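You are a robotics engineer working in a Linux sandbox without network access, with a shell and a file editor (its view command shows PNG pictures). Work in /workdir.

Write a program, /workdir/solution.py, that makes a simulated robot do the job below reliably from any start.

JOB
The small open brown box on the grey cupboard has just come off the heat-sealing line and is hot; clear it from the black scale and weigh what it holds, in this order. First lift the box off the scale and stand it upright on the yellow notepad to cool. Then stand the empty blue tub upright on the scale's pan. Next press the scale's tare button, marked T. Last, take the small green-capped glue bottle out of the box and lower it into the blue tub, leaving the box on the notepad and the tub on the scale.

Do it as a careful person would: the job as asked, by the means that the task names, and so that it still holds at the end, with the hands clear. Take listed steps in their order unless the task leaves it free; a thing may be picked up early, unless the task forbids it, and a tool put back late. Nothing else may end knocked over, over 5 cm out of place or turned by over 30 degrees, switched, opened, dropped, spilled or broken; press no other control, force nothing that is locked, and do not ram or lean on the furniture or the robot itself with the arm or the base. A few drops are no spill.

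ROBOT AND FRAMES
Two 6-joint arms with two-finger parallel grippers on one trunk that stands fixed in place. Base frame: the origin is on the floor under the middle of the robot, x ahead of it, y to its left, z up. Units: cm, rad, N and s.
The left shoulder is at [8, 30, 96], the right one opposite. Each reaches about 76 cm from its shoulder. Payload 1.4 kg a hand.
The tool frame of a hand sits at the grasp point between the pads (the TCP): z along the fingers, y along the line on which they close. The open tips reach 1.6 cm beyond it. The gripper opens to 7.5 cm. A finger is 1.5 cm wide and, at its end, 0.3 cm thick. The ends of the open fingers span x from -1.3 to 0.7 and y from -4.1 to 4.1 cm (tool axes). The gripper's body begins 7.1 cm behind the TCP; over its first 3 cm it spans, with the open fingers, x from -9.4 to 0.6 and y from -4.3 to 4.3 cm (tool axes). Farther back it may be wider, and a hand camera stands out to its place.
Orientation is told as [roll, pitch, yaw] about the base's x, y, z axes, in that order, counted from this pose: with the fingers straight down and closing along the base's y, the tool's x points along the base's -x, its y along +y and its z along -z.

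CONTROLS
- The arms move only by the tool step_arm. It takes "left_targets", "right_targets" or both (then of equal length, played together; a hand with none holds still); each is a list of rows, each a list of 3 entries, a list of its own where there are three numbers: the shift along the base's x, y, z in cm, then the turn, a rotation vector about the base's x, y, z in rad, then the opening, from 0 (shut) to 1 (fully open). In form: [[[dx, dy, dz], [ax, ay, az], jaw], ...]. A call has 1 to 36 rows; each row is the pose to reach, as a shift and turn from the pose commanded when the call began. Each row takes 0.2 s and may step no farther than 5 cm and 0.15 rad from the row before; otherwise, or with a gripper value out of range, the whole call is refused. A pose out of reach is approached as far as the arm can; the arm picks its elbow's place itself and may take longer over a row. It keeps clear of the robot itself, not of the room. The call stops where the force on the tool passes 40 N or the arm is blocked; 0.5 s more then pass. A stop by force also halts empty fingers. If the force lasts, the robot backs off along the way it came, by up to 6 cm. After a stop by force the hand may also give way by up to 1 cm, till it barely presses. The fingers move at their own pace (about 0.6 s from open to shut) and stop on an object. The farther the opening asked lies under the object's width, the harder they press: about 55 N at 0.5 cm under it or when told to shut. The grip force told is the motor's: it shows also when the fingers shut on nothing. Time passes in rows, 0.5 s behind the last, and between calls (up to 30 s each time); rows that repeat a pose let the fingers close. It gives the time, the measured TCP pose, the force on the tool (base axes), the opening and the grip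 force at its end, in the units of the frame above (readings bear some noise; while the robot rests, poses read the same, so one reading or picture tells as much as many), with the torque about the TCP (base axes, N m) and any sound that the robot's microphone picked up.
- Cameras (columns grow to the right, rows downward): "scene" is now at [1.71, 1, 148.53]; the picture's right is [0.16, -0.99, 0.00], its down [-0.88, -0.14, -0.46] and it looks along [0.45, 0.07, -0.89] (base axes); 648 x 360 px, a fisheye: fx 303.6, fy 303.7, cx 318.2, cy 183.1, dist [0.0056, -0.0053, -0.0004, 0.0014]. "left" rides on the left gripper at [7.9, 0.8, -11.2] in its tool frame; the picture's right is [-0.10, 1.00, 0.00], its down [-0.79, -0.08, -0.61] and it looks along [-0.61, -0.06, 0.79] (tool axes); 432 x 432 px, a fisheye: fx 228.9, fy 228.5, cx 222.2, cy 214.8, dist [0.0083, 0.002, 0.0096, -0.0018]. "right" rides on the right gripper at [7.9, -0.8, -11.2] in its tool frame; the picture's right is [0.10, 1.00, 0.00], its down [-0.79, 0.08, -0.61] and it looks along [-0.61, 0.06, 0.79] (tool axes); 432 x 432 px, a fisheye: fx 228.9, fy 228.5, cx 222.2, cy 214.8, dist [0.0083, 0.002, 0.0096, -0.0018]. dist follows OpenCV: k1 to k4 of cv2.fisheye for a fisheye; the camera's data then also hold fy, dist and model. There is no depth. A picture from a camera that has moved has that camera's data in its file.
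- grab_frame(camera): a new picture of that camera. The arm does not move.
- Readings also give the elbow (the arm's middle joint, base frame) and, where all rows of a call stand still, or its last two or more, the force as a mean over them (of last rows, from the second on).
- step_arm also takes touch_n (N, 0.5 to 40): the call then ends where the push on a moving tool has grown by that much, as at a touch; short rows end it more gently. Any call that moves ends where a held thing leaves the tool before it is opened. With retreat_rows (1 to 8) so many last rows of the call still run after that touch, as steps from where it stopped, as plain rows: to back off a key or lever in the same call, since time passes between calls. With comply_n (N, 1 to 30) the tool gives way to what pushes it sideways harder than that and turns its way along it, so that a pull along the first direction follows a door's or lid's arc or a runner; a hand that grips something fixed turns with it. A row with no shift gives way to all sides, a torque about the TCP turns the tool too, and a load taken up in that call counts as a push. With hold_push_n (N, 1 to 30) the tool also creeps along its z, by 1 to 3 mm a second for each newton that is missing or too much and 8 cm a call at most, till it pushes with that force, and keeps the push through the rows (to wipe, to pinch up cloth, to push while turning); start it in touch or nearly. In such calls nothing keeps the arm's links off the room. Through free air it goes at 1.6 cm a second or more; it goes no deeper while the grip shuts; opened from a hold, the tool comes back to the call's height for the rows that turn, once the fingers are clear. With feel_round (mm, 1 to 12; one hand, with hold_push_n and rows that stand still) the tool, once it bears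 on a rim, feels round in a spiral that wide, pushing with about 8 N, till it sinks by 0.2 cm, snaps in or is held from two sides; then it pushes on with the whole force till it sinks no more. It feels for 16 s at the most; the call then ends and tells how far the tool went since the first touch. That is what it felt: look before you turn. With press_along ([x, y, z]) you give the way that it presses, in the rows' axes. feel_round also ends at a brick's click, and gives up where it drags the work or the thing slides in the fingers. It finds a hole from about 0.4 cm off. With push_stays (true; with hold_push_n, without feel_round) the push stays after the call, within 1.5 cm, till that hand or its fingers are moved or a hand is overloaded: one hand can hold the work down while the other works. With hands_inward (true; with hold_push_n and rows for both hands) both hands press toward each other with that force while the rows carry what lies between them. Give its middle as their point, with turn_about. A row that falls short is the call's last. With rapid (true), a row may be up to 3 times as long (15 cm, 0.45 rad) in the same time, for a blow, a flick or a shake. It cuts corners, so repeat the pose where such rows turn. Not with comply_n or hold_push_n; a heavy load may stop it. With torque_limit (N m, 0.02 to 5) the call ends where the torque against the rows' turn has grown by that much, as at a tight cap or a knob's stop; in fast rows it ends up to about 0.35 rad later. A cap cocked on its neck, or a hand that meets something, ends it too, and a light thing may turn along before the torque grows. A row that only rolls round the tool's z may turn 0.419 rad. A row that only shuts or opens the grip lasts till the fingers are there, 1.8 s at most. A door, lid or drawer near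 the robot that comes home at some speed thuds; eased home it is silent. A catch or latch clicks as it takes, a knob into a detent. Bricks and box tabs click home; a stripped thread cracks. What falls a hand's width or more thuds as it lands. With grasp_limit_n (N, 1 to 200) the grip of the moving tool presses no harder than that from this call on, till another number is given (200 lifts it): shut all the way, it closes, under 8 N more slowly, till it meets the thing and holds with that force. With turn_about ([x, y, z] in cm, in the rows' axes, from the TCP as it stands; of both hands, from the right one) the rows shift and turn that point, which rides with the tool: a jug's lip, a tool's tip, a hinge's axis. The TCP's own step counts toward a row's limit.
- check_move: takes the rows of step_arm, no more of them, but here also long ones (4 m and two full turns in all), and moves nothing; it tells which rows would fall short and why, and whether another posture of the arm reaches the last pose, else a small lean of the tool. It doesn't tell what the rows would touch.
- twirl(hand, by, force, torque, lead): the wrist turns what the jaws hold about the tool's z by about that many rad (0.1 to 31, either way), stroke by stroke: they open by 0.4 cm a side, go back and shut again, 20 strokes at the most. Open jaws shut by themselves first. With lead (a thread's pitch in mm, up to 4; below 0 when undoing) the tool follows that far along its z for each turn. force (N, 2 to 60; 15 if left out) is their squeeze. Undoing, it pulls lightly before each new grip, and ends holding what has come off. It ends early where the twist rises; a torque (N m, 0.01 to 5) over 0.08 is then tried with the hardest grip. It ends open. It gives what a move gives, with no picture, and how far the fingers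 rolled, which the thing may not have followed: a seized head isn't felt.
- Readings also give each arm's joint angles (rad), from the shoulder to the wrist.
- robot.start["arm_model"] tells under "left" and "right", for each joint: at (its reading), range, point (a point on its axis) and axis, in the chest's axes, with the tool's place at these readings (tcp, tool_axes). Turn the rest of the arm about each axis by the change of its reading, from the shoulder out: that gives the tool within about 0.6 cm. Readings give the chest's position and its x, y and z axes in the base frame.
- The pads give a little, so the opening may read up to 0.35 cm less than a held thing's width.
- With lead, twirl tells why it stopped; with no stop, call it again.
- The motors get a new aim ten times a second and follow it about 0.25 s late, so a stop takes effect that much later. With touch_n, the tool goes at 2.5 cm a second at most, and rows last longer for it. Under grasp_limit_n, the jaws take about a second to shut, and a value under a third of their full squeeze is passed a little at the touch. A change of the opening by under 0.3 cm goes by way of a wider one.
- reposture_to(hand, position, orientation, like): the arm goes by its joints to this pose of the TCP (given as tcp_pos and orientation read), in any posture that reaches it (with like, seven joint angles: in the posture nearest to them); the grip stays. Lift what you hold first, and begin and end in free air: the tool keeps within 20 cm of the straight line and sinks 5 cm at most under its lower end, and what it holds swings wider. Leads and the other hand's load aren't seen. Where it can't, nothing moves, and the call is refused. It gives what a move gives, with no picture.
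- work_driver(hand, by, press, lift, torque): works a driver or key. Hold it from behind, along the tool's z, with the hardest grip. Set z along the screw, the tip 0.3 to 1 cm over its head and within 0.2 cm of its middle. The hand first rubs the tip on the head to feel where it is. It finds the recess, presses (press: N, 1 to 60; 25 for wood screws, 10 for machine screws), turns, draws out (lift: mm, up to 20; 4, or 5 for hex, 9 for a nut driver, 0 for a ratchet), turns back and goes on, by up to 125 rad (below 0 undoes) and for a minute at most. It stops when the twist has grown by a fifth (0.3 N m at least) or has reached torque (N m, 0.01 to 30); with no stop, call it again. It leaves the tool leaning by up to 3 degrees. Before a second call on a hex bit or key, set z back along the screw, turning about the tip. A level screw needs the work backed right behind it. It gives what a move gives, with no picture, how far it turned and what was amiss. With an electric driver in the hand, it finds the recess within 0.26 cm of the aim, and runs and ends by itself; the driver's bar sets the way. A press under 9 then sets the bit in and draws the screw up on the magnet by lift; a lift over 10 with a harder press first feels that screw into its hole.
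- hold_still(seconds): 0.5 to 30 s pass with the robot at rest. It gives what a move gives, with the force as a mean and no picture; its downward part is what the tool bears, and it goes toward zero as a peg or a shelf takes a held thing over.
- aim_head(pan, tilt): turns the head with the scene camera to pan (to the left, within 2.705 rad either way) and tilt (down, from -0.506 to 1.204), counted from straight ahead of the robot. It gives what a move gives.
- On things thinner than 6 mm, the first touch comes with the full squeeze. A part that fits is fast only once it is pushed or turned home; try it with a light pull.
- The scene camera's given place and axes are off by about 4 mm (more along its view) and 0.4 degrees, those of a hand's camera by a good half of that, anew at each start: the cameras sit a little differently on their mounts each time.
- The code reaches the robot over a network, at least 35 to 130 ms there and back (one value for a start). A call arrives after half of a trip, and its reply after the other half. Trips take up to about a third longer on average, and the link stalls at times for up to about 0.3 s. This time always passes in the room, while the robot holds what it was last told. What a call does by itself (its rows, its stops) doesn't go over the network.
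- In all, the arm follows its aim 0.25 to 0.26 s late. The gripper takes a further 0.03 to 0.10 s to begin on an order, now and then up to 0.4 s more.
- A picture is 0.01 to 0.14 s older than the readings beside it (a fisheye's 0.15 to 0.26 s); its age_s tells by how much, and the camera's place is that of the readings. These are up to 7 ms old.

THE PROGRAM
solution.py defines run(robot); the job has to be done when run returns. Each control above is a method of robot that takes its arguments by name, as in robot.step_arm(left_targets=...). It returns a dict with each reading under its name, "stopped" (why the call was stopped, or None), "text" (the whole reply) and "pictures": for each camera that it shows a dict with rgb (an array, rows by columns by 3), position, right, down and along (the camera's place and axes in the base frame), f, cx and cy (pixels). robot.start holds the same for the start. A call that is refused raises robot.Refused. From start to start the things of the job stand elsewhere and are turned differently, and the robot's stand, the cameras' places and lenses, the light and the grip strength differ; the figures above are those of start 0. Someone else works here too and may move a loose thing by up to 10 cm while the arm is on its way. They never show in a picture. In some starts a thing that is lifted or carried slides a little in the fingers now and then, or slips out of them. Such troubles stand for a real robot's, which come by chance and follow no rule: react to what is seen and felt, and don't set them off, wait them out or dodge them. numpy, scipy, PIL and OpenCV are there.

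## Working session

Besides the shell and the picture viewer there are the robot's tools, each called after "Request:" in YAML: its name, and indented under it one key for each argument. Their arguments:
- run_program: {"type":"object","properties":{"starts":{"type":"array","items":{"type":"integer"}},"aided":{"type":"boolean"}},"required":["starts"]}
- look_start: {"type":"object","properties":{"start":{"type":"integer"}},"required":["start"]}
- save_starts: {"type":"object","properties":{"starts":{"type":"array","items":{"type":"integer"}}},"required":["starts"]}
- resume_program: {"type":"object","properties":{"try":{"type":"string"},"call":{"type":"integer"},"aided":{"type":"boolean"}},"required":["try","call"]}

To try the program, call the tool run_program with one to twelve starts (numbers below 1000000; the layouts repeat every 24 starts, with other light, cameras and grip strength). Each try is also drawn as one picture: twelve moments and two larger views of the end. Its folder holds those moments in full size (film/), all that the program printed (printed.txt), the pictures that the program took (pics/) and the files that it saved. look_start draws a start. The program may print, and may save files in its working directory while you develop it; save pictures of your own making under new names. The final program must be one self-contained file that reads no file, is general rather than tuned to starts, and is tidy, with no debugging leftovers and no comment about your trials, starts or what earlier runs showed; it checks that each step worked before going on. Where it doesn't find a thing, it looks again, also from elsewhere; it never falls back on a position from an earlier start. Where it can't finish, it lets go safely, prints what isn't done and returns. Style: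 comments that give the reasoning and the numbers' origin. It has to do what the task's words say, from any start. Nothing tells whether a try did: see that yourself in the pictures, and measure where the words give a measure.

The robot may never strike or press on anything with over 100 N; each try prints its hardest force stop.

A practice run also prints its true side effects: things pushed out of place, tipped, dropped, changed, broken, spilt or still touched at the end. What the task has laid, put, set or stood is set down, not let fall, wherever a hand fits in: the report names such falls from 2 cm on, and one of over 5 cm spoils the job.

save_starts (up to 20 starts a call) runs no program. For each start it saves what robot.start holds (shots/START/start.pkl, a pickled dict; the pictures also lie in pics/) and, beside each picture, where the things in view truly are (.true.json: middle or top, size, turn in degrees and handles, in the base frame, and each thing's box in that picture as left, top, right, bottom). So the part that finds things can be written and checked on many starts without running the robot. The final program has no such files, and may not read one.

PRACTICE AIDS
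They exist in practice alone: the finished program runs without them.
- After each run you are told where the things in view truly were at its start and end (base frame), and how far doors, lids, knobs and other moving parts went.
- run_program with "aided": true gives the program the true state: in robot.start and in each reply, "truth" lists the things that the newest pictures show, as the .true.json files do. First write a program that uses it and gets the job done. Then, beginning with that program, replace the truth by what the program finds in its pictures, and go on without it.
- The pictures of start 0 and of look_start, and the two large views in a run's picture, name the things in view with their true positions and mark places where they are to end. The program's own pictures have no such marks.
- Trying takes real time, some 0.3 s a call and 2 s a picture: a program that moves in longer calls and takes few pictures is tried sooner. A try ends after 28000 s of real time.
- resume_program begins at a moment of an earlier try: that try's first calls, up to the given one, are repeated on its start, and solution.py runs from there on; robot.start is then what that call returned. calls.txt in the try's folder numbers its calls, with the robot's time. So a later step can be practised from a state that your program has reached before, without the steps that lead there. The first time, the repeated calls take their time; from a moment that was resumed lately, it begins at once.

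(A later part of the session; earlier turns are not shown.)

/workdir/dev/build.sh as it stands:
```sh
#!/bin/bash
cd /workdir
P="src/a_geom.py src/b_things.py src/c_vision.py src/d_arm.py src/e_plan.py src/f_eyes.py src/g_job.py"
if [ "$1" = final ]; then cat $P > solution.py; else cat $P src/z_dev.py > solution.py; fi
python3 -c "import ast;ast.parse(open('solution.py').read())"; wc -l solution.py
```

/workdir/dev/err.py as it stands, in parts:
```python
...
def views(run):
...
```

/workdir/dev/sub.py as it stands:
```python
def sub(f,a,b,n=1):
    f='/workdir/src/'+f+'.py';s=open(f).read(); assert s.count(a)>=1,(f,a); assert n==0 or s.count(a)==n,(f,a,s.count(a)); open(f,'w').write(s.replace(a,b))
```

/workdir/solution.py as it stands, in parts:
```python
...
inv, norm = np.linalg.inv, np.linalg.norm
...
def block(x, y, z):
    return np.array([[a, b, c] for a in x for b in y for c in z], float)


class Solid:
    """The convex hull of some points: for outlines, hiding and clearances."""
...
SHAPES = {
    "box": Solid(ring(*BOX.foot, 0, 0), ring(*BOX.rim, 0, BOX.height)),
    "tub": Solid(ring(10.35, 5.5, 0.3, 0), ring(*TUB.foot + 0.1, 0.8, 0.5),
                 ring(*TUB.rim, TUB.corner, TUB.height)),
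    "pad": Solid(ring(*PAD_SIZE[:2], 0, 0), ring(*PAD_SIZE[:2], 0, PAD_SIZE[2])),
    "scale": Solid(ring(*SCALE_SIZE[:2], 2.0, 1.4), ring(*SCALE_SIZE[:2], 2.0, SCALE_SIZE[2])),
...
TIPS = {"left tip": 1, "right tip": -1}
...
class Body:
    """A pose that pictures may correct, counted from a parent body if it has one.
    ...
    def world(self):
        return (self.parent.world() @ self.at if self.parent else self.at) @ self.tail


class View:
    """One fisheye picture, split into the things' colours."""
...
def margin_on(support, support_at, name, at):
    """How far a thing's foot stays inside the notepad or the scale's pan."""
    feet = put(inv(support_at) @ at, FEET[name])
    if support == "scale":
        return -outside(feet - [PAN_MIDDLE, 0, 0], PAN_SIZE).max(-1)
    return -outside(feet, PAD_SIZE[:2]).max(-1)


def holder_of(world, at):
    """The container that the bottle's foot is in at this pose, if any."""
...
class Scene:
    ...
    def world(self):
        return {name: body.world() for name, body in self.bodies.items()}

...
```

View /workdir/runs/029_start60003/film.png

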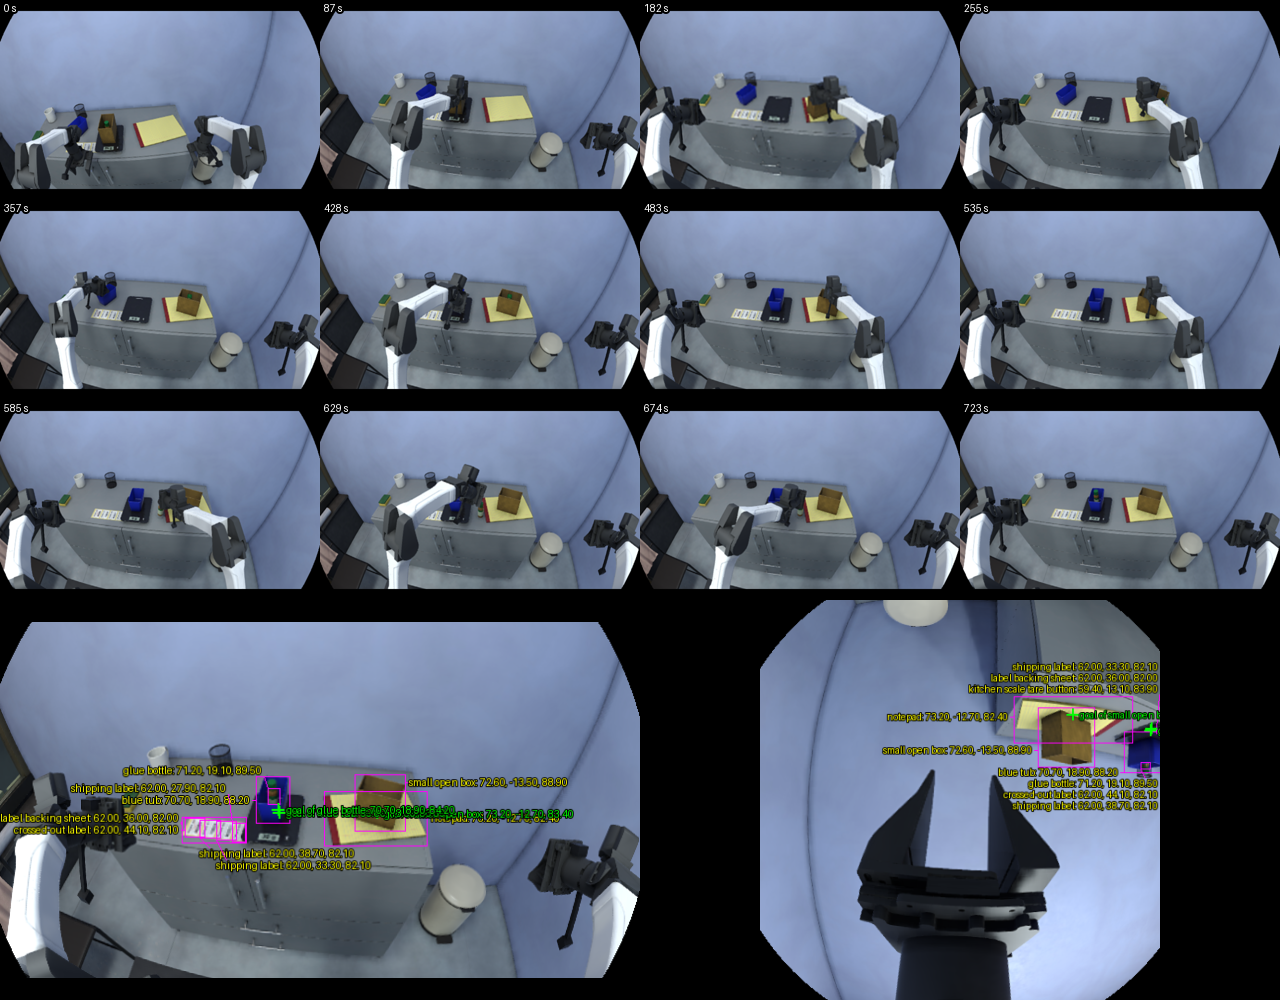

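```bash
cd /workdir; cat src/a_geom.py src/b_things.py
```

```text
"""Clears a hot box off a scale and weighs the bottle in it, in a tub that has been tared.

The things' shapes are known, so their poses come from fitting their outlines to the head's and a
hand's pictures. The same fit tells where the hand truly is, which its motors read some degrees off.
After every step, and after every setback, the job looks again and does the first of the task's
four steps that is still open. Lengths are in cm and angles in rad, in the base frame.
"""
import contextlib
import itertools
from collections import namedtuple

import cv2
import numpy as np
from scipy.spatial import ConvexHull
from scipy.spatial.transform import Rotation

rad = np.radians
UP = np.array([0.0, 0.0, 1.0])


# ------------------------------------------------------------------ geometry

def pose(place=(0, 0, 0), axes=np.eye(3)):
    """4 x 4 pose(s) from place(s) and rotation matrices."""
    place, axes = np.asarray(place, float), np.asarray(axes, float)
    out = np.zeros(np.broadcast_shapes(place.shape[:-1], axes.shape[:-2]) + (4, 4))
    out[..., :3, :3], out[..., :3, 3], out[..., 3, 3] = axes, place, 1.0
    return out


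def turn(vector):
    vector = np.asarray(vector, float)
    return Rotation.from_rotvec(vector.reshape(-1, 3)).as_matrix().reshape(vector.shape + (3,))


def turn_of(axes):
    return Rotation.from_matrix(axes).as_rotvec()


def standing(x, y, z, yaw=0.0):
    """Pose(s) of an upright thing."""
    x, y, z, yaw = np.broadcast_arrays(x, y, z, yaw)
    return pose(np.stack([x, y, z], -1), turn(yaw[..., None] * UP))


def put(at, points):
    """Points of a thing's own frame as they lie with the thing at the pose(s)."""
    return points @ np.swapaxes(at[..., :3, :3], -1, -2) + at[..., None, :3, 3]


def shifted(at, by):
    out = at.copy()
    out[..., :3, 3] += by
    return out


def nudged(at, change):
    """The pose shifted by change[:3] and turned about its own origin by change[3:]."""
    return pose(at[:3, 3] + change[:3], turn(change[3:]) @ at[:3, :3])


def change_between(old, new):
    return np.r_[new[:3, 3] - old[:3, 3], turn_of(new[:3, :3] @ old[:3, :3].T)]


def yaw_of(at):
    return np.arctan2(at[..., 1, 0], at[..., 0, 0])


def lean_of(at):
    return np.arccos(np.clip(at[2, 2], -1, 1))


def unit(v):
    return v / np.maximum(np.linalg.norm(v, axis=-1, keepdims=True), 1e-9)


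inv, norm = np.linalg.inv, np.linalg.norm


def ring(length, width, corner, z, middle=(0, 0)):
    """Outline of a level rectangle with rounded corners."""
    points = []
    for quarter, (sx, sy) in enumerate([(1, 1), (-1, 1), (-1, -1), (1, -1)]):
        for a in (quarter + np.linspace(0, 1, 6 if corner else 1)) * np.pi / 2:
            points.append([middle[0] + sx * (length / 2 - corner) + corner * np.cos(a),
                           middle[1] + sy * (width / 2 - corner) + corner * np.sin(a), z])
    return np.unique(np.round(points, 6), axis=0)


def disc(diameter, z, middle=(0, 0)):
    return ring(diameter, diameter, diameter / 2, z, middle)


def block(x, y, z):
    return np.array([[a, b, c] for a in x for b in y for c in z], float)


class Solid:
    """The convex hull of some points: for outlines, hiding and clearances."""

    def __init__(self, *points):
        hull = ConvexHull(np.vstack(points))
        self.corners = hull.points[hull.vertices]
        self.faces = hull.equations
        self.planes = np.unique(np.round(self.faces, 5), axis=0)
        edges = [(i, j, np.delete(hull.simplices[i], k))
                 for i, near in enumerate(hull.neighbors) for k, j in enumerate(near) if i < j]
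        self.sides = np.array([e[:2] for e in edges])
        self.ends = hull.points[np.array([e[2] for e in edges])]

    def gap(self, points):
        """Distance from the solid (a little short off its edges), negative inside."""
        return (points @ self.planes[:, :3].T + self.planes[:, 3]).max(-1)

    def crossings(self, eye, points, margin=0.0):
        """For the lines from the eye to the points: at what share each enters and leaves each plane."""
        start = self.planes[:, :3] @ eye + self.planes[:, 3] - margin
        rate = (points - eye) @ self.planes[:, :3].T
        cut = -start / np.where(np.abs(rate) < 1e-9, 1e-9, rate)
        return np.where(rate < 0, cut, 0), np.where(rate >= 0, cut, 1)

    def hides(self, eye, points, margin):
        """Which lines of sight from the eye to the points cross the solid grown by margin."""
        enter, leave = self.crossings(eye, points, margin)
        return (enter.max(1) < np.minimum(leave.min(1), 1)) & (self.gap(eye) > margin)

    def normals_seen(self, eye, points):
        return self.planes[self.crossings(eye, points)[0].argmax(1), :3]

    def outline(self, eye, step):
        """Points of the silhouette, step rad apart as the eye sees them, and their outward ways."""
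        facing = self.faces[:, :3] @ eye + self.faces[:, 3] > 0
        a, b = np.swapaxes(self.ends[facing[self.sides[:, 0]] != facing[self.sides[:, 1]]], 0, 1)
        if not len(a):
            return np.zeros((0, 3)), np.zeros((0, 3))
        out = unit(np.cross(a - eye, b - eye))
        out *= np.sign(((a - self.corners.mean(0)) * out).sum(1))[:, None]
        arcs = norm(unit(a - eye) - unit(b - eye), axis=1)
        marks = np.arange(step / 2, arcs.sum(), step)
        edge = np.searchsorted(np.cumsum(arcs), marks)
        share = ((np.cumsum(arcs)[edge] - marks) / arcs[edge])[:, None]
        return a[edge] * share + b[edge] * (1 - share), out[edge]


# ------------------------------------------------------------------ the things
# Shapes in cm, measured on the things themselves. Each frame sits in the middle of the
# thing's foot, with x along its long side.

TABLE = 82.0                                # the cupboard's top above the floor
# Open containers: rim (length, width), foot, height, corner radius, wall and floor thickness.
Container = namedtuple("Container", "rim foot height corner wall floor pinch")
BOX = Container(np.array([13.0, 8.2]), np.array([13.0, 8.2]), 12.2, 0.0, 0.3, 0.3, 2.9)
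TUB = Container(np.array([12.9, 7.7]), np.array([11.25, 6.42]), 8.8, 1.0, 0.5, 0.4, 3.8)
CONTAINERS = {"box": BOX, "tub": TUB}
PAD_SIZE = (29.7, 21.0, 0.8)
SCALE_SIZE = (22.0, 17.0, 1.8)              # x leads from the display to the pan
PAN_MIDDLE, PAN_SIZE = 1.8, (14.0, 14.6)
BUTTON = np.array([-8.6, -5.5, 2.1])        # top of the T key
DISPLAY = np.array([-8.7, 0.0, 1.9])
DISPLAY_SIZE = (2.5, 6.05)
BOTTLE_HEIGHT, BOTTLE_WIDTH, SHOULDER, CAP_HEIGHT, CAP_WIDTH = 11.0, 3.2, 7.0, 2.2, 2.7
CAP_MIDDLE = np.array([[0, 0, BOTTLE_HEIGHT - CAP_HEIGHT / 2]])
# A bottle that tips in the box is caught between the long walls, 7.6 cm apart; here x leads across them.
TIPPED = pose([-2.53, 0, 0.91], turn([0, rad(28), 0]))

SHAPES = {
    "box": Solid(ring(*BOX.foot, 0, 0), ring(*BOX.rim, 0, BOX.height)),
    "tub": Solid(ring(10.35, 5.5, 0.3, 0), ring(*TUB.foot + 0.1, 0.8, 0.5),
                 ring(*TUB.rim, TUB.corner, TUB.height)),
    "pad": Solid(ring(*PAD_SIZE[:2], 0, 0), ring(*PAD_SIZE[:2], 0, PAD_SIZE[2])),
    "scale": Solid(ring(*SCALE_SIZE[:2], 2.0, 1.4), ring(*SCALE_SIZE[:2], 2.0, SCALE_SIZE[2])),
    "display": Solid(*(ring(*DISPLAY_SIZE, 0, DISPLAY[2] - d, DISPLAY) for d in (0, 0.02))),
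    "bottle": Solid(disc(BOTTLE_WIDTH, 0), disc(BOTTLE_WIDTH, BOTTLE_HEIGHT - CAP_HEIGHT - 0.6),
                    disc(CAP_WIDTH, BOTTLE_HEIGHT)),
    "cap": Solid(disc(CAP_WIDTH, BOTTLE_HEIGHT - CAP_HEIGHT), disc(CAP_WIDTH, BOTTLE_HEIGHT)),
    "flask": Solid(disc(BOTTLE_WIDTH - 0.6, 0), disc(BOTTLE_WIDTH, 0.3), disc(BOTTLE_WIDTH, SHOULDER + 0.1)),
}
PARTS = {"scale": ("scale", "display"), "pad": ("pad",), "box": ("box",), "tub": ("tub",), "bottle": ("cap", "flask")}


def walls_of(c):
    rims = [block([-l / 2, l / 2], [-w / 2, w / 2], [z]) for (l, w), z in ((c.foot, 0), (c.rim, c.height))]
    return [Solid(*(rim[[a, b]] * shrink for rim in rims for shrink in (1, [0.96, 0.96, 1])))
            for a, b in ((0, 1), (1, 3), (3, 2), (2, 0))]


TIPS = {"left tip": 1, "right tip": -1}
SHAPES.update({name: Solid(np.vstack([block([0.7], [0, 0.24], [1.42]), block([-0.5], [0, 0.24], [1.5]),
                                      block([0.7, -3.15], [0, 0.89], [-2])]) * [1, side, 1]) for name, side in TIPS.items()})
SCREENS = {name: walls_of(CONTAINERS[name]) if name in CONTAINERS else [solid] for name, solid in SHAPES.items()}
SCREENS["pad"].append(Solid(block([12.0, 15.5], [-10.5, 10.5], [0, PAD_SIZE[2]])))     # around its red binding
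# A thing has no outline before these either, which are too like it in colour.
BACKDROPS = {"flask": SCREENS["box"] + SCREENS["pad"], "box": SCREENS["pad"][1:]}


def outside(points, size, corner=0.0):
    """Level distance of points from a rounded rectangle about the origin, negative inside."""
    over = np.abs(points[..., :2]) - (np.asarray(size) / 2 - corner)
    return norm(np.maximum(over, 0), axis=-1) + np.minimum(over.max(-1), 0) - corner


def gap_to(name, points):
    """Distance of points, given in a thing's frame, from the thing; containers are hollow."""
    z = points[..., 2]
    if name in CONTAINERS:
        c = CONTAINERS[name]
        size = c.foot + (c.rim - c.foot) * np.clip(z / c.height, 0, 1)[..., None]
        aside = outside(points, size, c.corner)
        aside = np.where(z < c.floor - 0.2, aside, np.abs(aside + c.wall / 2) - c.wall / 2)
        above = np.maximum(z - c.height, -z)
    elif name == "bottle":
        width = np.where(z > BOTTLE_HEIGHT - CAP_HEIGHT, CAP_WIDTH, BOTTLE_WIDTH)
        aside, above = norm(points[..., :2], axis=-1) - width / 2, np.maximum(z - BOTTLE_HEIGHT, -z)
    else:
        size = PAD_SIZE if name == "pad" else SCALE_SIZE
        aside, above = outside(points, size[:2]), z - size[2]
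    return np.hypot(np.maximum(aside, 0), np.maximum(above, 0)) + np.minimum(np.maximum(aside, above), 0)


def along_edges(corners, edges, step):
    return np.vstack([np.linspace(corners[a], corners[b], int(norm(corners[a] - corners[b]) / step) + 2)
                      for a, b in edges])


def skin(name):
    """Points all over a thing that can be carried, to test where it fits."""
    if name == "bottle":
        return np.vstack([disc(BOTTLE_WIDTH, z)[::2] for z in np.arange(0, BOTTLE_HEIGHT + 0.1, 1.0)])
    c = CONTAINERS[name]
    loops = [block([-l / 2, l / 2], [-w / 2, w / 2], [z])
             for z in np.linspace(0, c.height, 5) for l, w in [c.foot + (c.rim - c.foot) * z / c.height]]
    return np.vstack([along_edges(loop, [(0, 1), (1, 3), (3, 2), (2, 0)], 1.5) for loop in loops])


SKINS = {name: skin(name) for name in ("box", "tub", "bottle")}
FEET = {name: points[points[:, 2] == 0] for name, points in SKINS.items()}
```

```bash
cd /workdir; cat src/e_plan.py
```

```text
# ------------------------------------------------------------------ planning
# A world is a dict of the things' poses. A grip is the tool's pose in the thing's frame.
# The things stand near the end of the arms' reach, so grips, places and ways are chosen together, by
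# the sum of their prices. Prices only rank choices: a roomy grip with a bent arm costs about 1, and
# a shallow bite, a narrow gap or a nearly straight arm each about as much as setting down on the way.

ROOM = 0.4                  # least planned distance of the hand from anything; looks are good to 0.2
WAY_ROOM = 3.3              # and what hand and load should keep from things on a level stretch
RELAY_PRICE = 6.0           # setting a thing down on the way, against the prices of strain
OUT_OF_REACH = 40.0         # price of a place for the box from which the bottle can't be taken
Way = namedtuple("Way", "price poses")
Grips = namedtuple("Grips", "poses gaps prices")
Move = namedtuple("Move", "price arm grip gap goal")


def clearance(world, points, skip=()):
    """Least distance of each set of points from the cupboard's top and the things."""
    least = points[..., 2].min(-1) - TABLE
    for name, at in world.items():
        if name not in skip:
            least = np.minimum(least, gap_to(name, put(inv(at), points)).min(-1))
    return least


def margin_on(support, support_at, name, at):
    """How far a thing's foot stays inside the notepad or the scale's pan."""
    feet = put(inv(support_at) @ at, FEET[name])
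    if support == "scale":
        return -outside(feet - [PAN_MIDDLE, 0, 0], PAN_SIZE).max(-1)
    return -outside(feet, PAD_SIZE[:2]).max(-1)


def holder_of(world, at):
    """The container that the bottle's foot is in at this pose, if any."""
    for name in CONTAINERS.keys() & world.keys():
        c, local = CONTAINERS[name], (inv(world[name]) @ at)[:3, 3]
        if outside(local, c.rim) < 0 and -2.5 < local[2] < c.height:
            return name
    return None


def wall_grips(name):
    """Pinches of a container's wall from above, the fingers leaning along the wall.

    Box and tub are wider than the jaws. The flatter the fingers lie, the farther the arm reaches,
    but the less deep the inner one gets behind the wall that it has to pass over.
    """
    c, found = CONTAINERS[name], []
    points = np.vstack([hand_points(c.pinch), hand_points(c.wall + 2 * ROOM + 0.1)])
    for axis in (0, 1):
        # A jolt throws the bottle across the pinched wall: over the box's length it would fall flat.
        lengthwise = name == "box" and axis == 0
        slant = np.arctan((c.rim[axis] - c.foot[axis]) / 2 / c.height)
        for out in (np.eye(3)[axis], -np.eye(3)[axis]):
            up = UP * np.cos(slant) + out * np.sin(slant)
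            rim = out * (c.rim[axis] - c.wall) / 2 + UP * c.height
            for ahead in (np.cross(out, UP), np.cross(UP, out)):
                for pitch in rad(np.arange(40, 81, 4)):
                    z = ahead * np.sin(pitch) - up * np.cos(pitch)
                    x = -ahead * np.cos(pitch) - up * np.sin(pitch)
                    for along in np.arange(0.5, 2.2 - c.rim[1 - axis] / 2, -1.0):
                        depths = np.arange(2.0, -0.3, -0.2)
                        grips = pose(rim + ahead * along - up * depths[:, None], np.array([x, np.cross(z, x), z]).T)
                        free = gap_to(name, put(grips, points)).min(-1) > ROOM
                        if free.any():
                            k = np.argmax(free)
                            lever = np.hypot(along, c.rim[axis] / 2)
                            shallow = 0.9 * (2.0 - depths[k]) ** 2 + 8 * max(0.6 - depths[k], 0)
                            found.append((grips[k], c.pinch, shallow + 0.15 * lever + 8 * lengthwise))
    return Grips(*map(np.array, zip(*found)))


def cap_grips(world):
    """Grips of the standing bottle's cap, each with the bite and opening that leave most room."""
    # Along the box's length the fingers can lie flattest, and there each degree counts for reach.
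    leans = [*itertools.product(range(44, 73, 4), range(0, 360, 10)), *itertools.product(range(57, 72, 2), (-5, 0, 5))]
    axes = leaning(*(rad(leans) + [lean_of(world["bottle"]), 0]).T)
    axes = axes[(axes[:, :, 2] @ world["bottle"][:3, :3].T)[:, 0] > -0.05]
    best = Grips(np.zeros((len(axes), 4, 4)), np.zeros(len(axes)), np.full(len(axes), np.inf))
    for bite in (1.9, 1.6, 1.3, 1.05, 0.85):
        # The fingers' lower edge crosses the cap's axis that far down; the tips pass it by half as much.
        grips = pose(UP * (BOTTLE_HEIGHT - bite) - axes @ [0.7, 0, 1.45 - bite / 2], axes)
        for gap in (5.0, 4.2, 3.8, 3.4):
            span = np.linspace([0.7, -gap / 2, 1.0], [0.7, gap / 2, 1.0], 16)      # no wall may get between the jaws
            room = clearance(world, put(world["bottle"] @ grips, np.vstack([hand_points(gap), span])), ("bottle",))
            room = np.minimum(room, (gap - CAP_WIDTH) / 2)
            prices = np.where(room > 0.15, 4 * np.maximum(0.9 - room, 0) ** 2 + 3 * (1.9 - bite) ** 2, np.inf)
            better = prices < best.prices - 0.01
            best.poses[better], best.gaps[better], best.prices[better] = grips[better], gap, prices[better]
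    return only(best, np.isfinite(best.prices))


def only(grips, which):
    return Grips(*(part[which] for part in grips))


WALL_GRIPS = {name: wall_grips(name) for name in CONTAINERS}


def free_grips(world, name):
    """The grips of a thing for which its surroundings leave room."""
    if name == "bottle":
        return cap_grips(world)
    grips = WALL_GRIPS[name]
    room = clearance(world, put(world[name] @ grips.poses, hand_points(CONTAINERS[name].pinch)), (name,))
    return only(grips._replace(prices=grips.prices + 2 * np.maximum(0.9 - room, 0)), room > ROOM)


def is_tipped(at):
    return at[..., 2, 2] < np.cos(rad(20))


def way_out(arm, at, grips, holder=None, share=1.0):
    """Tool poses with the thing lifted that share of the way free of where it stands.

    holder is (name, pose) of the container that it stands in. Rising costs reach, so the bottle is
    also drawn back as far as the walls allow and, if that is not enough, tilted toward the arm.
    A tipped one starts its way turned upright, so high that the flatter fingers clear the rim.
    """
    if holder is None:
        return shifted(at @ grips, 2.0 * share * UP)
    c, frame = CONTAINERS[holder[0]], holder[1]
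    inside = inv(frame) @ at
    righted = standing(inside[..., 0, 3], 0, np.maximum(inside[..., 2, 3], 4.5), yaw_of(inside))
    inside = np.where(is_tipped(inside)[..., None, None], righted, inside)
    foot, tools = inside[..., :3, 3], inside @ grips
    back = -unit(tools[..., :3, 2] * [1, 1, 0])
    room = c.foot / 2 - c.wall - BOTTLE_WIDTH / 2 - 1.2 - foot[..., :2] * np.sign(back[..., :2])
    way = np.clip((room / np.maximum(np.abs(back[..., :2]), 1e-6)).min(-1), 0, 3.2)
    shift = back * way[..., None] + UP * (c.height + 1.4 - foot[..., 2:])
    # Each degree of tipping shortens the span by about 0.45 cm.
    tip = rad(np.clip((arm.posture(frame @ shifted(tools, shift)).span - 48.5) / 0.45, 0, 26))
    pivot = (foot + share * shift) * [1, 1, 0] + UP * c.height
    axes = turn(np.cross(UP, back) * share * tip[..., None])
    return frame @ pose(pivot, axes) @ shifted(tools, share * shift - pivot)


def visit_prices(arm, places, grips, holder=None):
    """[place, grip]: the strain of standing a thing there, or of taking it from there."""
    at = places[:, None]
    if holder:
        holder = (holder[0], np.broadcast_to(holder[1], places.shape)[:, None])
    return np.maximum(arm.strain(at @ grips), arm.strain(way_out(arm, at, grips, holder)))


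def spread_over(at, xs, ys, z, yaws):
    x, y, yaw = [a.ravel() for a in np.meshgrid(xs, ys, yaws)]
    return standing(*at[:3, 3], yaw_of(at)) @ standing(x, y, z, yaw)


TURNS = rad(np.arange(0, 360, 10))
HALF_TURN = standing(0, 0, 0, np.pi)


def in_tub(tub):
    """Places for the bottle along the tub's middle line, and their prices."""
    places = spread_over(tub, [0, -1.4, 1.4, -2.7, 2.7], [0], TUB.floor, TURNS)
    return places, 0.12 * norm(places[:, :2, 3] - tub[:2, 3], axis=1) ** 2


def on_pan(scale, yaws):
    return spread_over(scale, [PAN_MIDDLE], [0], SCALE_SIZE[2], yaws)


def on_pad(pad, least):
    """Places for the box on the notepad, with their margins to its edge."""
    places = spread_over(pad, np.arange(-12, 12.1, 1.2), np.arange(-7.2, 7.3, 1.2), PAD_SIZE[2], TURNS)
    margins = margin_on("pad", pad, "box", places)
    return places[margins > least], margins[margins > least]


def bottle_prices(arms, world, boxes, tubs, slack=0.0):
    """[box, tub]: what the bottle's move would cost with box and tub standing so, the box slack cm farther off."""
    inside = inv(world["box"]) @ world["bottle"]
    if not is_tipped(inside):
        # The grips face along the box's +x, so each box is looked at from its nearer end.
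        inside, boxes = pose([0, 0, BOX.floor]), np.where(boxes[:, :1, :1] < 0, boxes @ HALF_TURN, boxes)
    box = standing(0, 0, TABLE, -yaw_of(inside))
    grips = cap_grips({"box": box, "bottle": box @ inside})
    if holder_of(world, world["bottle"]) != "box" or not len(grips.poses):
        return np.zeros((len(boxes), len(tubs)))
    best, take, give = np.inf, np.inf, np.inf
    for arm in arms:
        far = shifted(boxes, -slack * homeward(arm, boxes))
        taking = grips.prices + visit_prices(arm, far @ inside, grips.poses, ("box", far))
        giving = np.array([(visit_prices(arm, places, grips.poses, ("tub", tub)) + prices[:, None]).min(0)
                           for tub in tubs for places, prices in [in_tub(tub)]])
        best = np.minimum(best, (taking[:, None] + giving[None]).min(2))
        take, give = np.minimum(take, taking.min(1)), np.minimum(give, giving.min(1))
    return np.minimum(best, take[:, None] + np.minimum(give, 5.0) + RELAY_PRICE)


def goals_for(arms, world, name):
    """Where a thing may end, with prices that take the later steps into account."""
    if name == "bottle":
        return in_tub(world["tub"])
    if name == "tub":
        places = on_pan(world["scale"], TURNS)
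        return places, (np.minimum(bottle_prices(arms, world, world["box"][None], places)[0], 20)
                        + np.maximum(1.3 - margin_on("scale", world["scale"], name, places), 0))
    places, margins = on_pad(world["pad"], 0.6)
    later = bottle_prices(arms, world, places, on_pan(world["scale"], TURNS[:18:3]), 0.7).min(1)
    return places, (np.minimum(later, OUT_OF_REACH) + 0.25 * np.maximum(4.0 - margins, 0) ** 2
                    + 0.1 * norm(places[:, :2, 3] - world["pad"][:2, 3], axis=1))


def bare_spots(world, name, yaws, room):
    """Places on the cupboard between scale and notepad, well back from its front edge."""
    scale, pad = world["scale"][:3, 3], world["pad"][:3, 3]
    xs, ys = scale[0] + np.arange(-8, 12, 2.0), np.arange(min(pad[1], scale[1]) - 6, max(pad[1], scale[1]) + 16, 2.0)
    places = spread_over(standing(0, 0, TABLE), xs, ys, 0, yaws)
    feet = put(places, FEET[name]) + 0.3 * UP
    free = np.all([gap_to(other, put(inv(at), feet * [1, 1, 0] + UP * at[2, 3])).min(-1) > room
                   for other, at in world.items() if other not in (name, "bottle")], axis=0)
    return places[free & (feet[..., 0].min(1) > scale[0] - SCALE_SIZE[0] / 2)]


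def relays_for(arms, world, name, goals):
    """Places where a thing can wait for a new grip, priced by the move that is left from there."""
    if name == "bottle":
        on_paper = spread_over(world["pad"], np.arange(-12, 12.1, 2.0), np.arange(-8, 8.1, 2.0), PAD_SIZE[2], [0])
        places = np.vstack([bare_spots(world, name, [0], 2.5), pose(on_paper[:, :3, 3])])
        others = {other: world[other] for other in CONTAINERS}
        room = clearance(others, put(shifted(places, 6 * UP), FEET[name]))
        # Should it topple, it had better not do so near the cupboard's front edge.
        front = np.maximum(world["scale"][0, 3] - 3 - places[:, 0, 3], 0)
        keep = (room > 4) & (front < 7)
        places, extra = places[keep], (0.25 * np.maximum(7 - room, 0) + 0.15 * front)[keep]
        grips, holder = cap_grips({"bottle": standing(0, 0, TABLE)}), ("tub", world["tub"])
    else:
        places = bare_spots(world, name, TURNS, 1.5)
        extra = np.full(len(places), 2.0)
        if name == "box":
            # A hot box waits where it is anyway, or on the paper, rather than on the bare top.
            turned = spread_over(world["scale"], PAN_MIDDLE + np.array([-1.0, 0]), [-1.5, 0, 1.5], SCALE_SIZE[2], TURNS)
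            turned = turned[margin_on("scale", world["scale"], name, turned) > -1.0]
            on_paper, margins = on_pad(world["pad"], -2.0)
            places = np.vstack([places, turned, on_paper])
            extra = np.r_[extra + 2, np.zeros(len(turned)), 0.3 * np.maximum(1.5 - margins, 0) ** 2]
        grips, holder = only(WALL_GRIPS[name], WALL_GRIPS[name].prices < 2.0), None
    onward = np.full(len(places), np.inf)
    worth = np.argsort(goals[1])[:600]
    for arm in arms:
        rest = grips.prices + (visit_prices(arm, goals[0][worth], grips.poses, holder) + goals[1][worth, None]).min(0)
        usable = np.isfinite(rest)
        if usable.any() and len(places):
            onward = np.minimum(onward, (visit_prices(arm, places, grips.poses[usable]) + rest[usable]).min(1))
    prices = onward + extra + RELAY_PRICE
    places, prices = places[np.isfinite(prices)], prices[np.isfinite(prices)]
    yaws = TURNS if name == "bottle" else [0]
    return (places[:, None] @ standing(0, 0, 0, yaws)).reshape(-1, 4, 4), np.repeat(prices, len(yaws))


def holder_at(world, name, at):
    holder = holder_of(world, at) if name == "bottle" else None
    return holder and (holder, world[holder])


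def support_of(world, name, at):
    """The thing that something would stand in or on, or None for the bare cupboard."""
    under = [other for other, size in (("pad", PAD_SIZE), ("scale", SCALE_SIZE))
             if outside((inv(world[other]) @ at)[:3, 3], size[:2]) < 0]
    return (holder_at(world, name, at) or under or [None])[0]


def homeward(arm, at):
    return unit((arm.axle - at[..., :3, 3]) * [1, 1, 0])


def free_way(arm, world, start, end, gap, load=np.zeros((0, 3)), skip=()):
    """The best arch in reach from start to end, or None.

    A moving arm sags by up to 2 cm, so level stretches that leave less than WAY_ROOM are dear,
    while rising and sinking beside a thing is not. Drawing in toward the shoulder buys height.
    """
    points = np.vstack([hand_points(gap)[::3], load[::2]])
    least = min(0.6, *(clearance(world, put(np.array([start, end]), points), skip) - 0.15))

    def length(a, b):
        return 0.03 * norm((a - b)[:3, 3])

    def stretch(at):
        return 1.5 * max(arm.posture(at).span - 49.5, 0) ** 2

    def price(a, b):
        path = dense([a, b], 1.5)
        if not np.isfinite(arm.strain(path[1:], SPAN_MOST)).all():
            return np.inf
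        spots = put(path, points)
        room, level = clearance(world, spots, skip), norm(np.diff(spots[..., :2], axis=0), axis=-1).max(1)
        tight = np.maximum(WAY_ROOM - (room[1:] + room[:-1]) / 2, 0)
        return 0.1 * tight ** 2 @ level + length(a, b) if room.min() > least else np.inf

    steps = sorted({(rise, draw) for rise in (0, 1.5, 3, 5, 8, 12) for draw in (0, 0.4 * rise, 0.4 * rise + 6)})
    ups, downs = ([shifted(at, rise * UP + draw * homeward(arm, at)) for rise, draw in steps] for at in (start, end))
    legs = np.add.outer([0] + [price(start, up) + stretch(up) for up in ups[1:]],
                        [0] + [price(down, end) + stretch(down) for down in downs[1:]])
    bounds, best = legs + [[length(up, down) for down in downs] for up in ups], Way(np.inf, None)
    for i, k in zip(*np.unravel_index(np.argsort(bounds, axis=None), bounds.shape)):
        if bounds[i, k] >= best.price:
            break
        way = Way(legs[i, k] + price(ups[i], downs[k]), [ups[i]] * bool(i) + [downs[k]] * bool(k) + [end])
        best = way if way.price < best.price else best
    return best if best.poses else None


def riders(world, name):
    """A thing and what it holds."""
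    return (name, "bottle") if "bottle" in world and holder_of(world, world["bottle"]) == name else (name,)


def carrying_way(arm, world, name, start, grip, goal):
    """From the tool pose start to just over the goal, with the thing in hand."""
    skip = riders(world, name)
    if clearance(world, put(goal @ grip, hand_points(4.0)), skip) < 0.2:
        return None
    end = way_out(arm, goal, grip, holder_at(world, name, goal))
    return free_way(arm, world, start, end, 3.0, put(inv(grip), SKINS[name]), skip)


def plan_move(arms, world, name, takers, grip=None):
    """The cheapest move of a thing toward its goal by one of the takers; grip is given once it is held."""
    goals, held = goals_for(arms, world, name), grip is not None
    start, source = world[name], holder_at(world, name, world[name])
    grips = Grips(grip[None], np.zeros(1), np.zeros(1)) if held else free_grips(world, name)
    best = Move(np.inf, None, None, None, None)

    def try_places(places, prices, holder=None):
        nonlocal best
        for arm in takers:
            taking = grips.prices + (0 if held else visit_prices(arm, start[None], grips.poses, source)[0])
            usable = only(grips._replace(prices=taking), np.isfinite(taking))
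            if not len(usable.poses) or not len(places):
                continue
            totals, found = usable.prices + prices[:, None] + visit_prices(arm, places, usable.poses, holder), 0
            for k in np.argsort(totals.min(1))[:16]:
                g = np.argmin(totals[k])
                if totals[k, g] >= best.price or found == 3:
                    break
                lifted = start @ grip if held else way_out(arm, start, usable.poses[g], source)
                way = carrying_way(arm, world, name, lifted, usable.poses[g], places[k])
                found += bool(way)
                if way and totals[k, g] + way.price < best.price:
                    best = Move(totals[k, g] + way.price, arm, usable.poses[g], usable.gaps[g], places[k])

    try_places(*goals, ("tub", world["tub"]) if name == "bottle" else None)
    if best.price > goals[1].min() + RELAY_PRICE:
        try_places(*relays_for(arms, world, name, goals))
    return best if best.arm else None


def plan_press(arms, world):
    """The arm, and its tool's pose in the scale's frame, for a steep fingertip on the T key."""
    pitch, yaw = [a.ravel() for a in np.meshgrid(rad(np.arange(20, 61, 5)), rad(np.arange(-60, 61, 10)))]
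    axes = leaning(pitch, yaw)
    grips = pose(BUTTON - axes @ FINGERTIP, axes)
    tools = world["scale"] @ grips
    room = clearance(world, put(tools, hand_points(0.0)), ("scale",))
    prices = np.array([arm.strain(shifted(tools, 3 * UP)) for arm in arms])
    prices += (pitch - rad(30)) ** 2 + 0.3 * yaw ** 2 + np.maximum(3 - room, 0) ** 2
    side, k = np.unravel_index(np.argmin(prices), prices.shape)
    return arms[side], grips[k]
```

```bash
cd /workdir/dev; python3 - <<'E'
from sub import sub
sub('b_things','''SHAPES.update({name: Solid(np.vstack([block([0.7], [0, 0.24], [1.42]), block([-0.5], [0, 0.24], [1.5]),
                                      block([0.7, -3.15], [0, 0.89], [-2])]) * [1, side, 1]) for name, side in TIPS.items()})
''','''TIP_CORNERS = np.vstack([block([0.7], [0, 0.24], [1.42]), block([-0.5], [0, 0.24], [1.5]),
                         block([0.7, -3.15], [0, 0.89], [-2])])       # a finger's last 3.5 cm, in tool axes
SHAPES.update({name: Solid(TIP_CORNERS * [1, side, 1]) for name, side in TIPS.items()})
''')
sub('b_things','''# Open containers: rim (length, width), foot, height, corner radius, wall and floor thickness.
''','''# Open containers: rim (length, width), foot, height, corner radius, wall and floor thickness, and
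# the opening with which the jaws come down over a wall.
''')
sub('c_vision','''        masks = {
''','''        lit = ((g > 0.55) & (g > 0.97 * b)).astype(np.uint8)
        masks = {
''')
sub('c_vision','''cv2.morphologyEx(((g > 0.55) & (g > 0.97 * b)).astype(np.uint8), cv2.MORPH_CLOSE, np.ones((3, 3))),''','''cv2.morphologyEx(lit, cv2.MORPH_CLOSE, np.ones((3, 3))),''')
sub('f_eyes','''            self.views.append(View(p, Body(arm.mount @ inv(arm.read) @ at, parent=self.hands[camera]) if arm else Body(at)))
''','''            body = Body(arm.mount @ inv(arm.read) @ at, parent=self.hands[camera]) if arm else Body(at)
            self.views.append(View(p, body))
''')
sub('g_job','''            moved = max(norm(change[:3]), 10 * abs(np.sin(change[5])) * (name != "bottle")) > (1.5 if name in needed else 3)
            if moved or (name in needed and name in self.missed):
''','''            moved = max(norm(change[:3]), 10 * abs(np.sin(change[5])) * (name != "bottle"))
            if moved > (1.5 if name in needed else 3) or (name in needed and name in self.missed):
''')
sub('g_job','''        done = {"box": margin_on("pad", world["pad"], "box", world["box"]) > -0.3 and not awkward,
''','''        in_the_tub = holder_of(world, world["bottle"]) == "tub"
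        done = {"box": margin_on("pad", world["pad"], "box", world["box"]) > -0.3 and not awkward,
''')
sub('g_job','''"bottle": holder_of(world, world["bottle"]) == "tub" and ("bottle" in self.seen''','''"bottle": in_the_tub and ("bottle" in self.seen''')
E
./build.sh final; cd ..; awk 'length>120' solution.py | wc -l; python3 -c "import solution; print('ok')"; grep -n -i "start [0-9]\|trial\|debug\|pickle\|open(\|truth" solution.py; md5sum solution.py; cp -r src src_old9
```

```text
1699 solution.py
0
ok
4e81fd0e3eec3328d3d49c8792e412a2  solution.py
```

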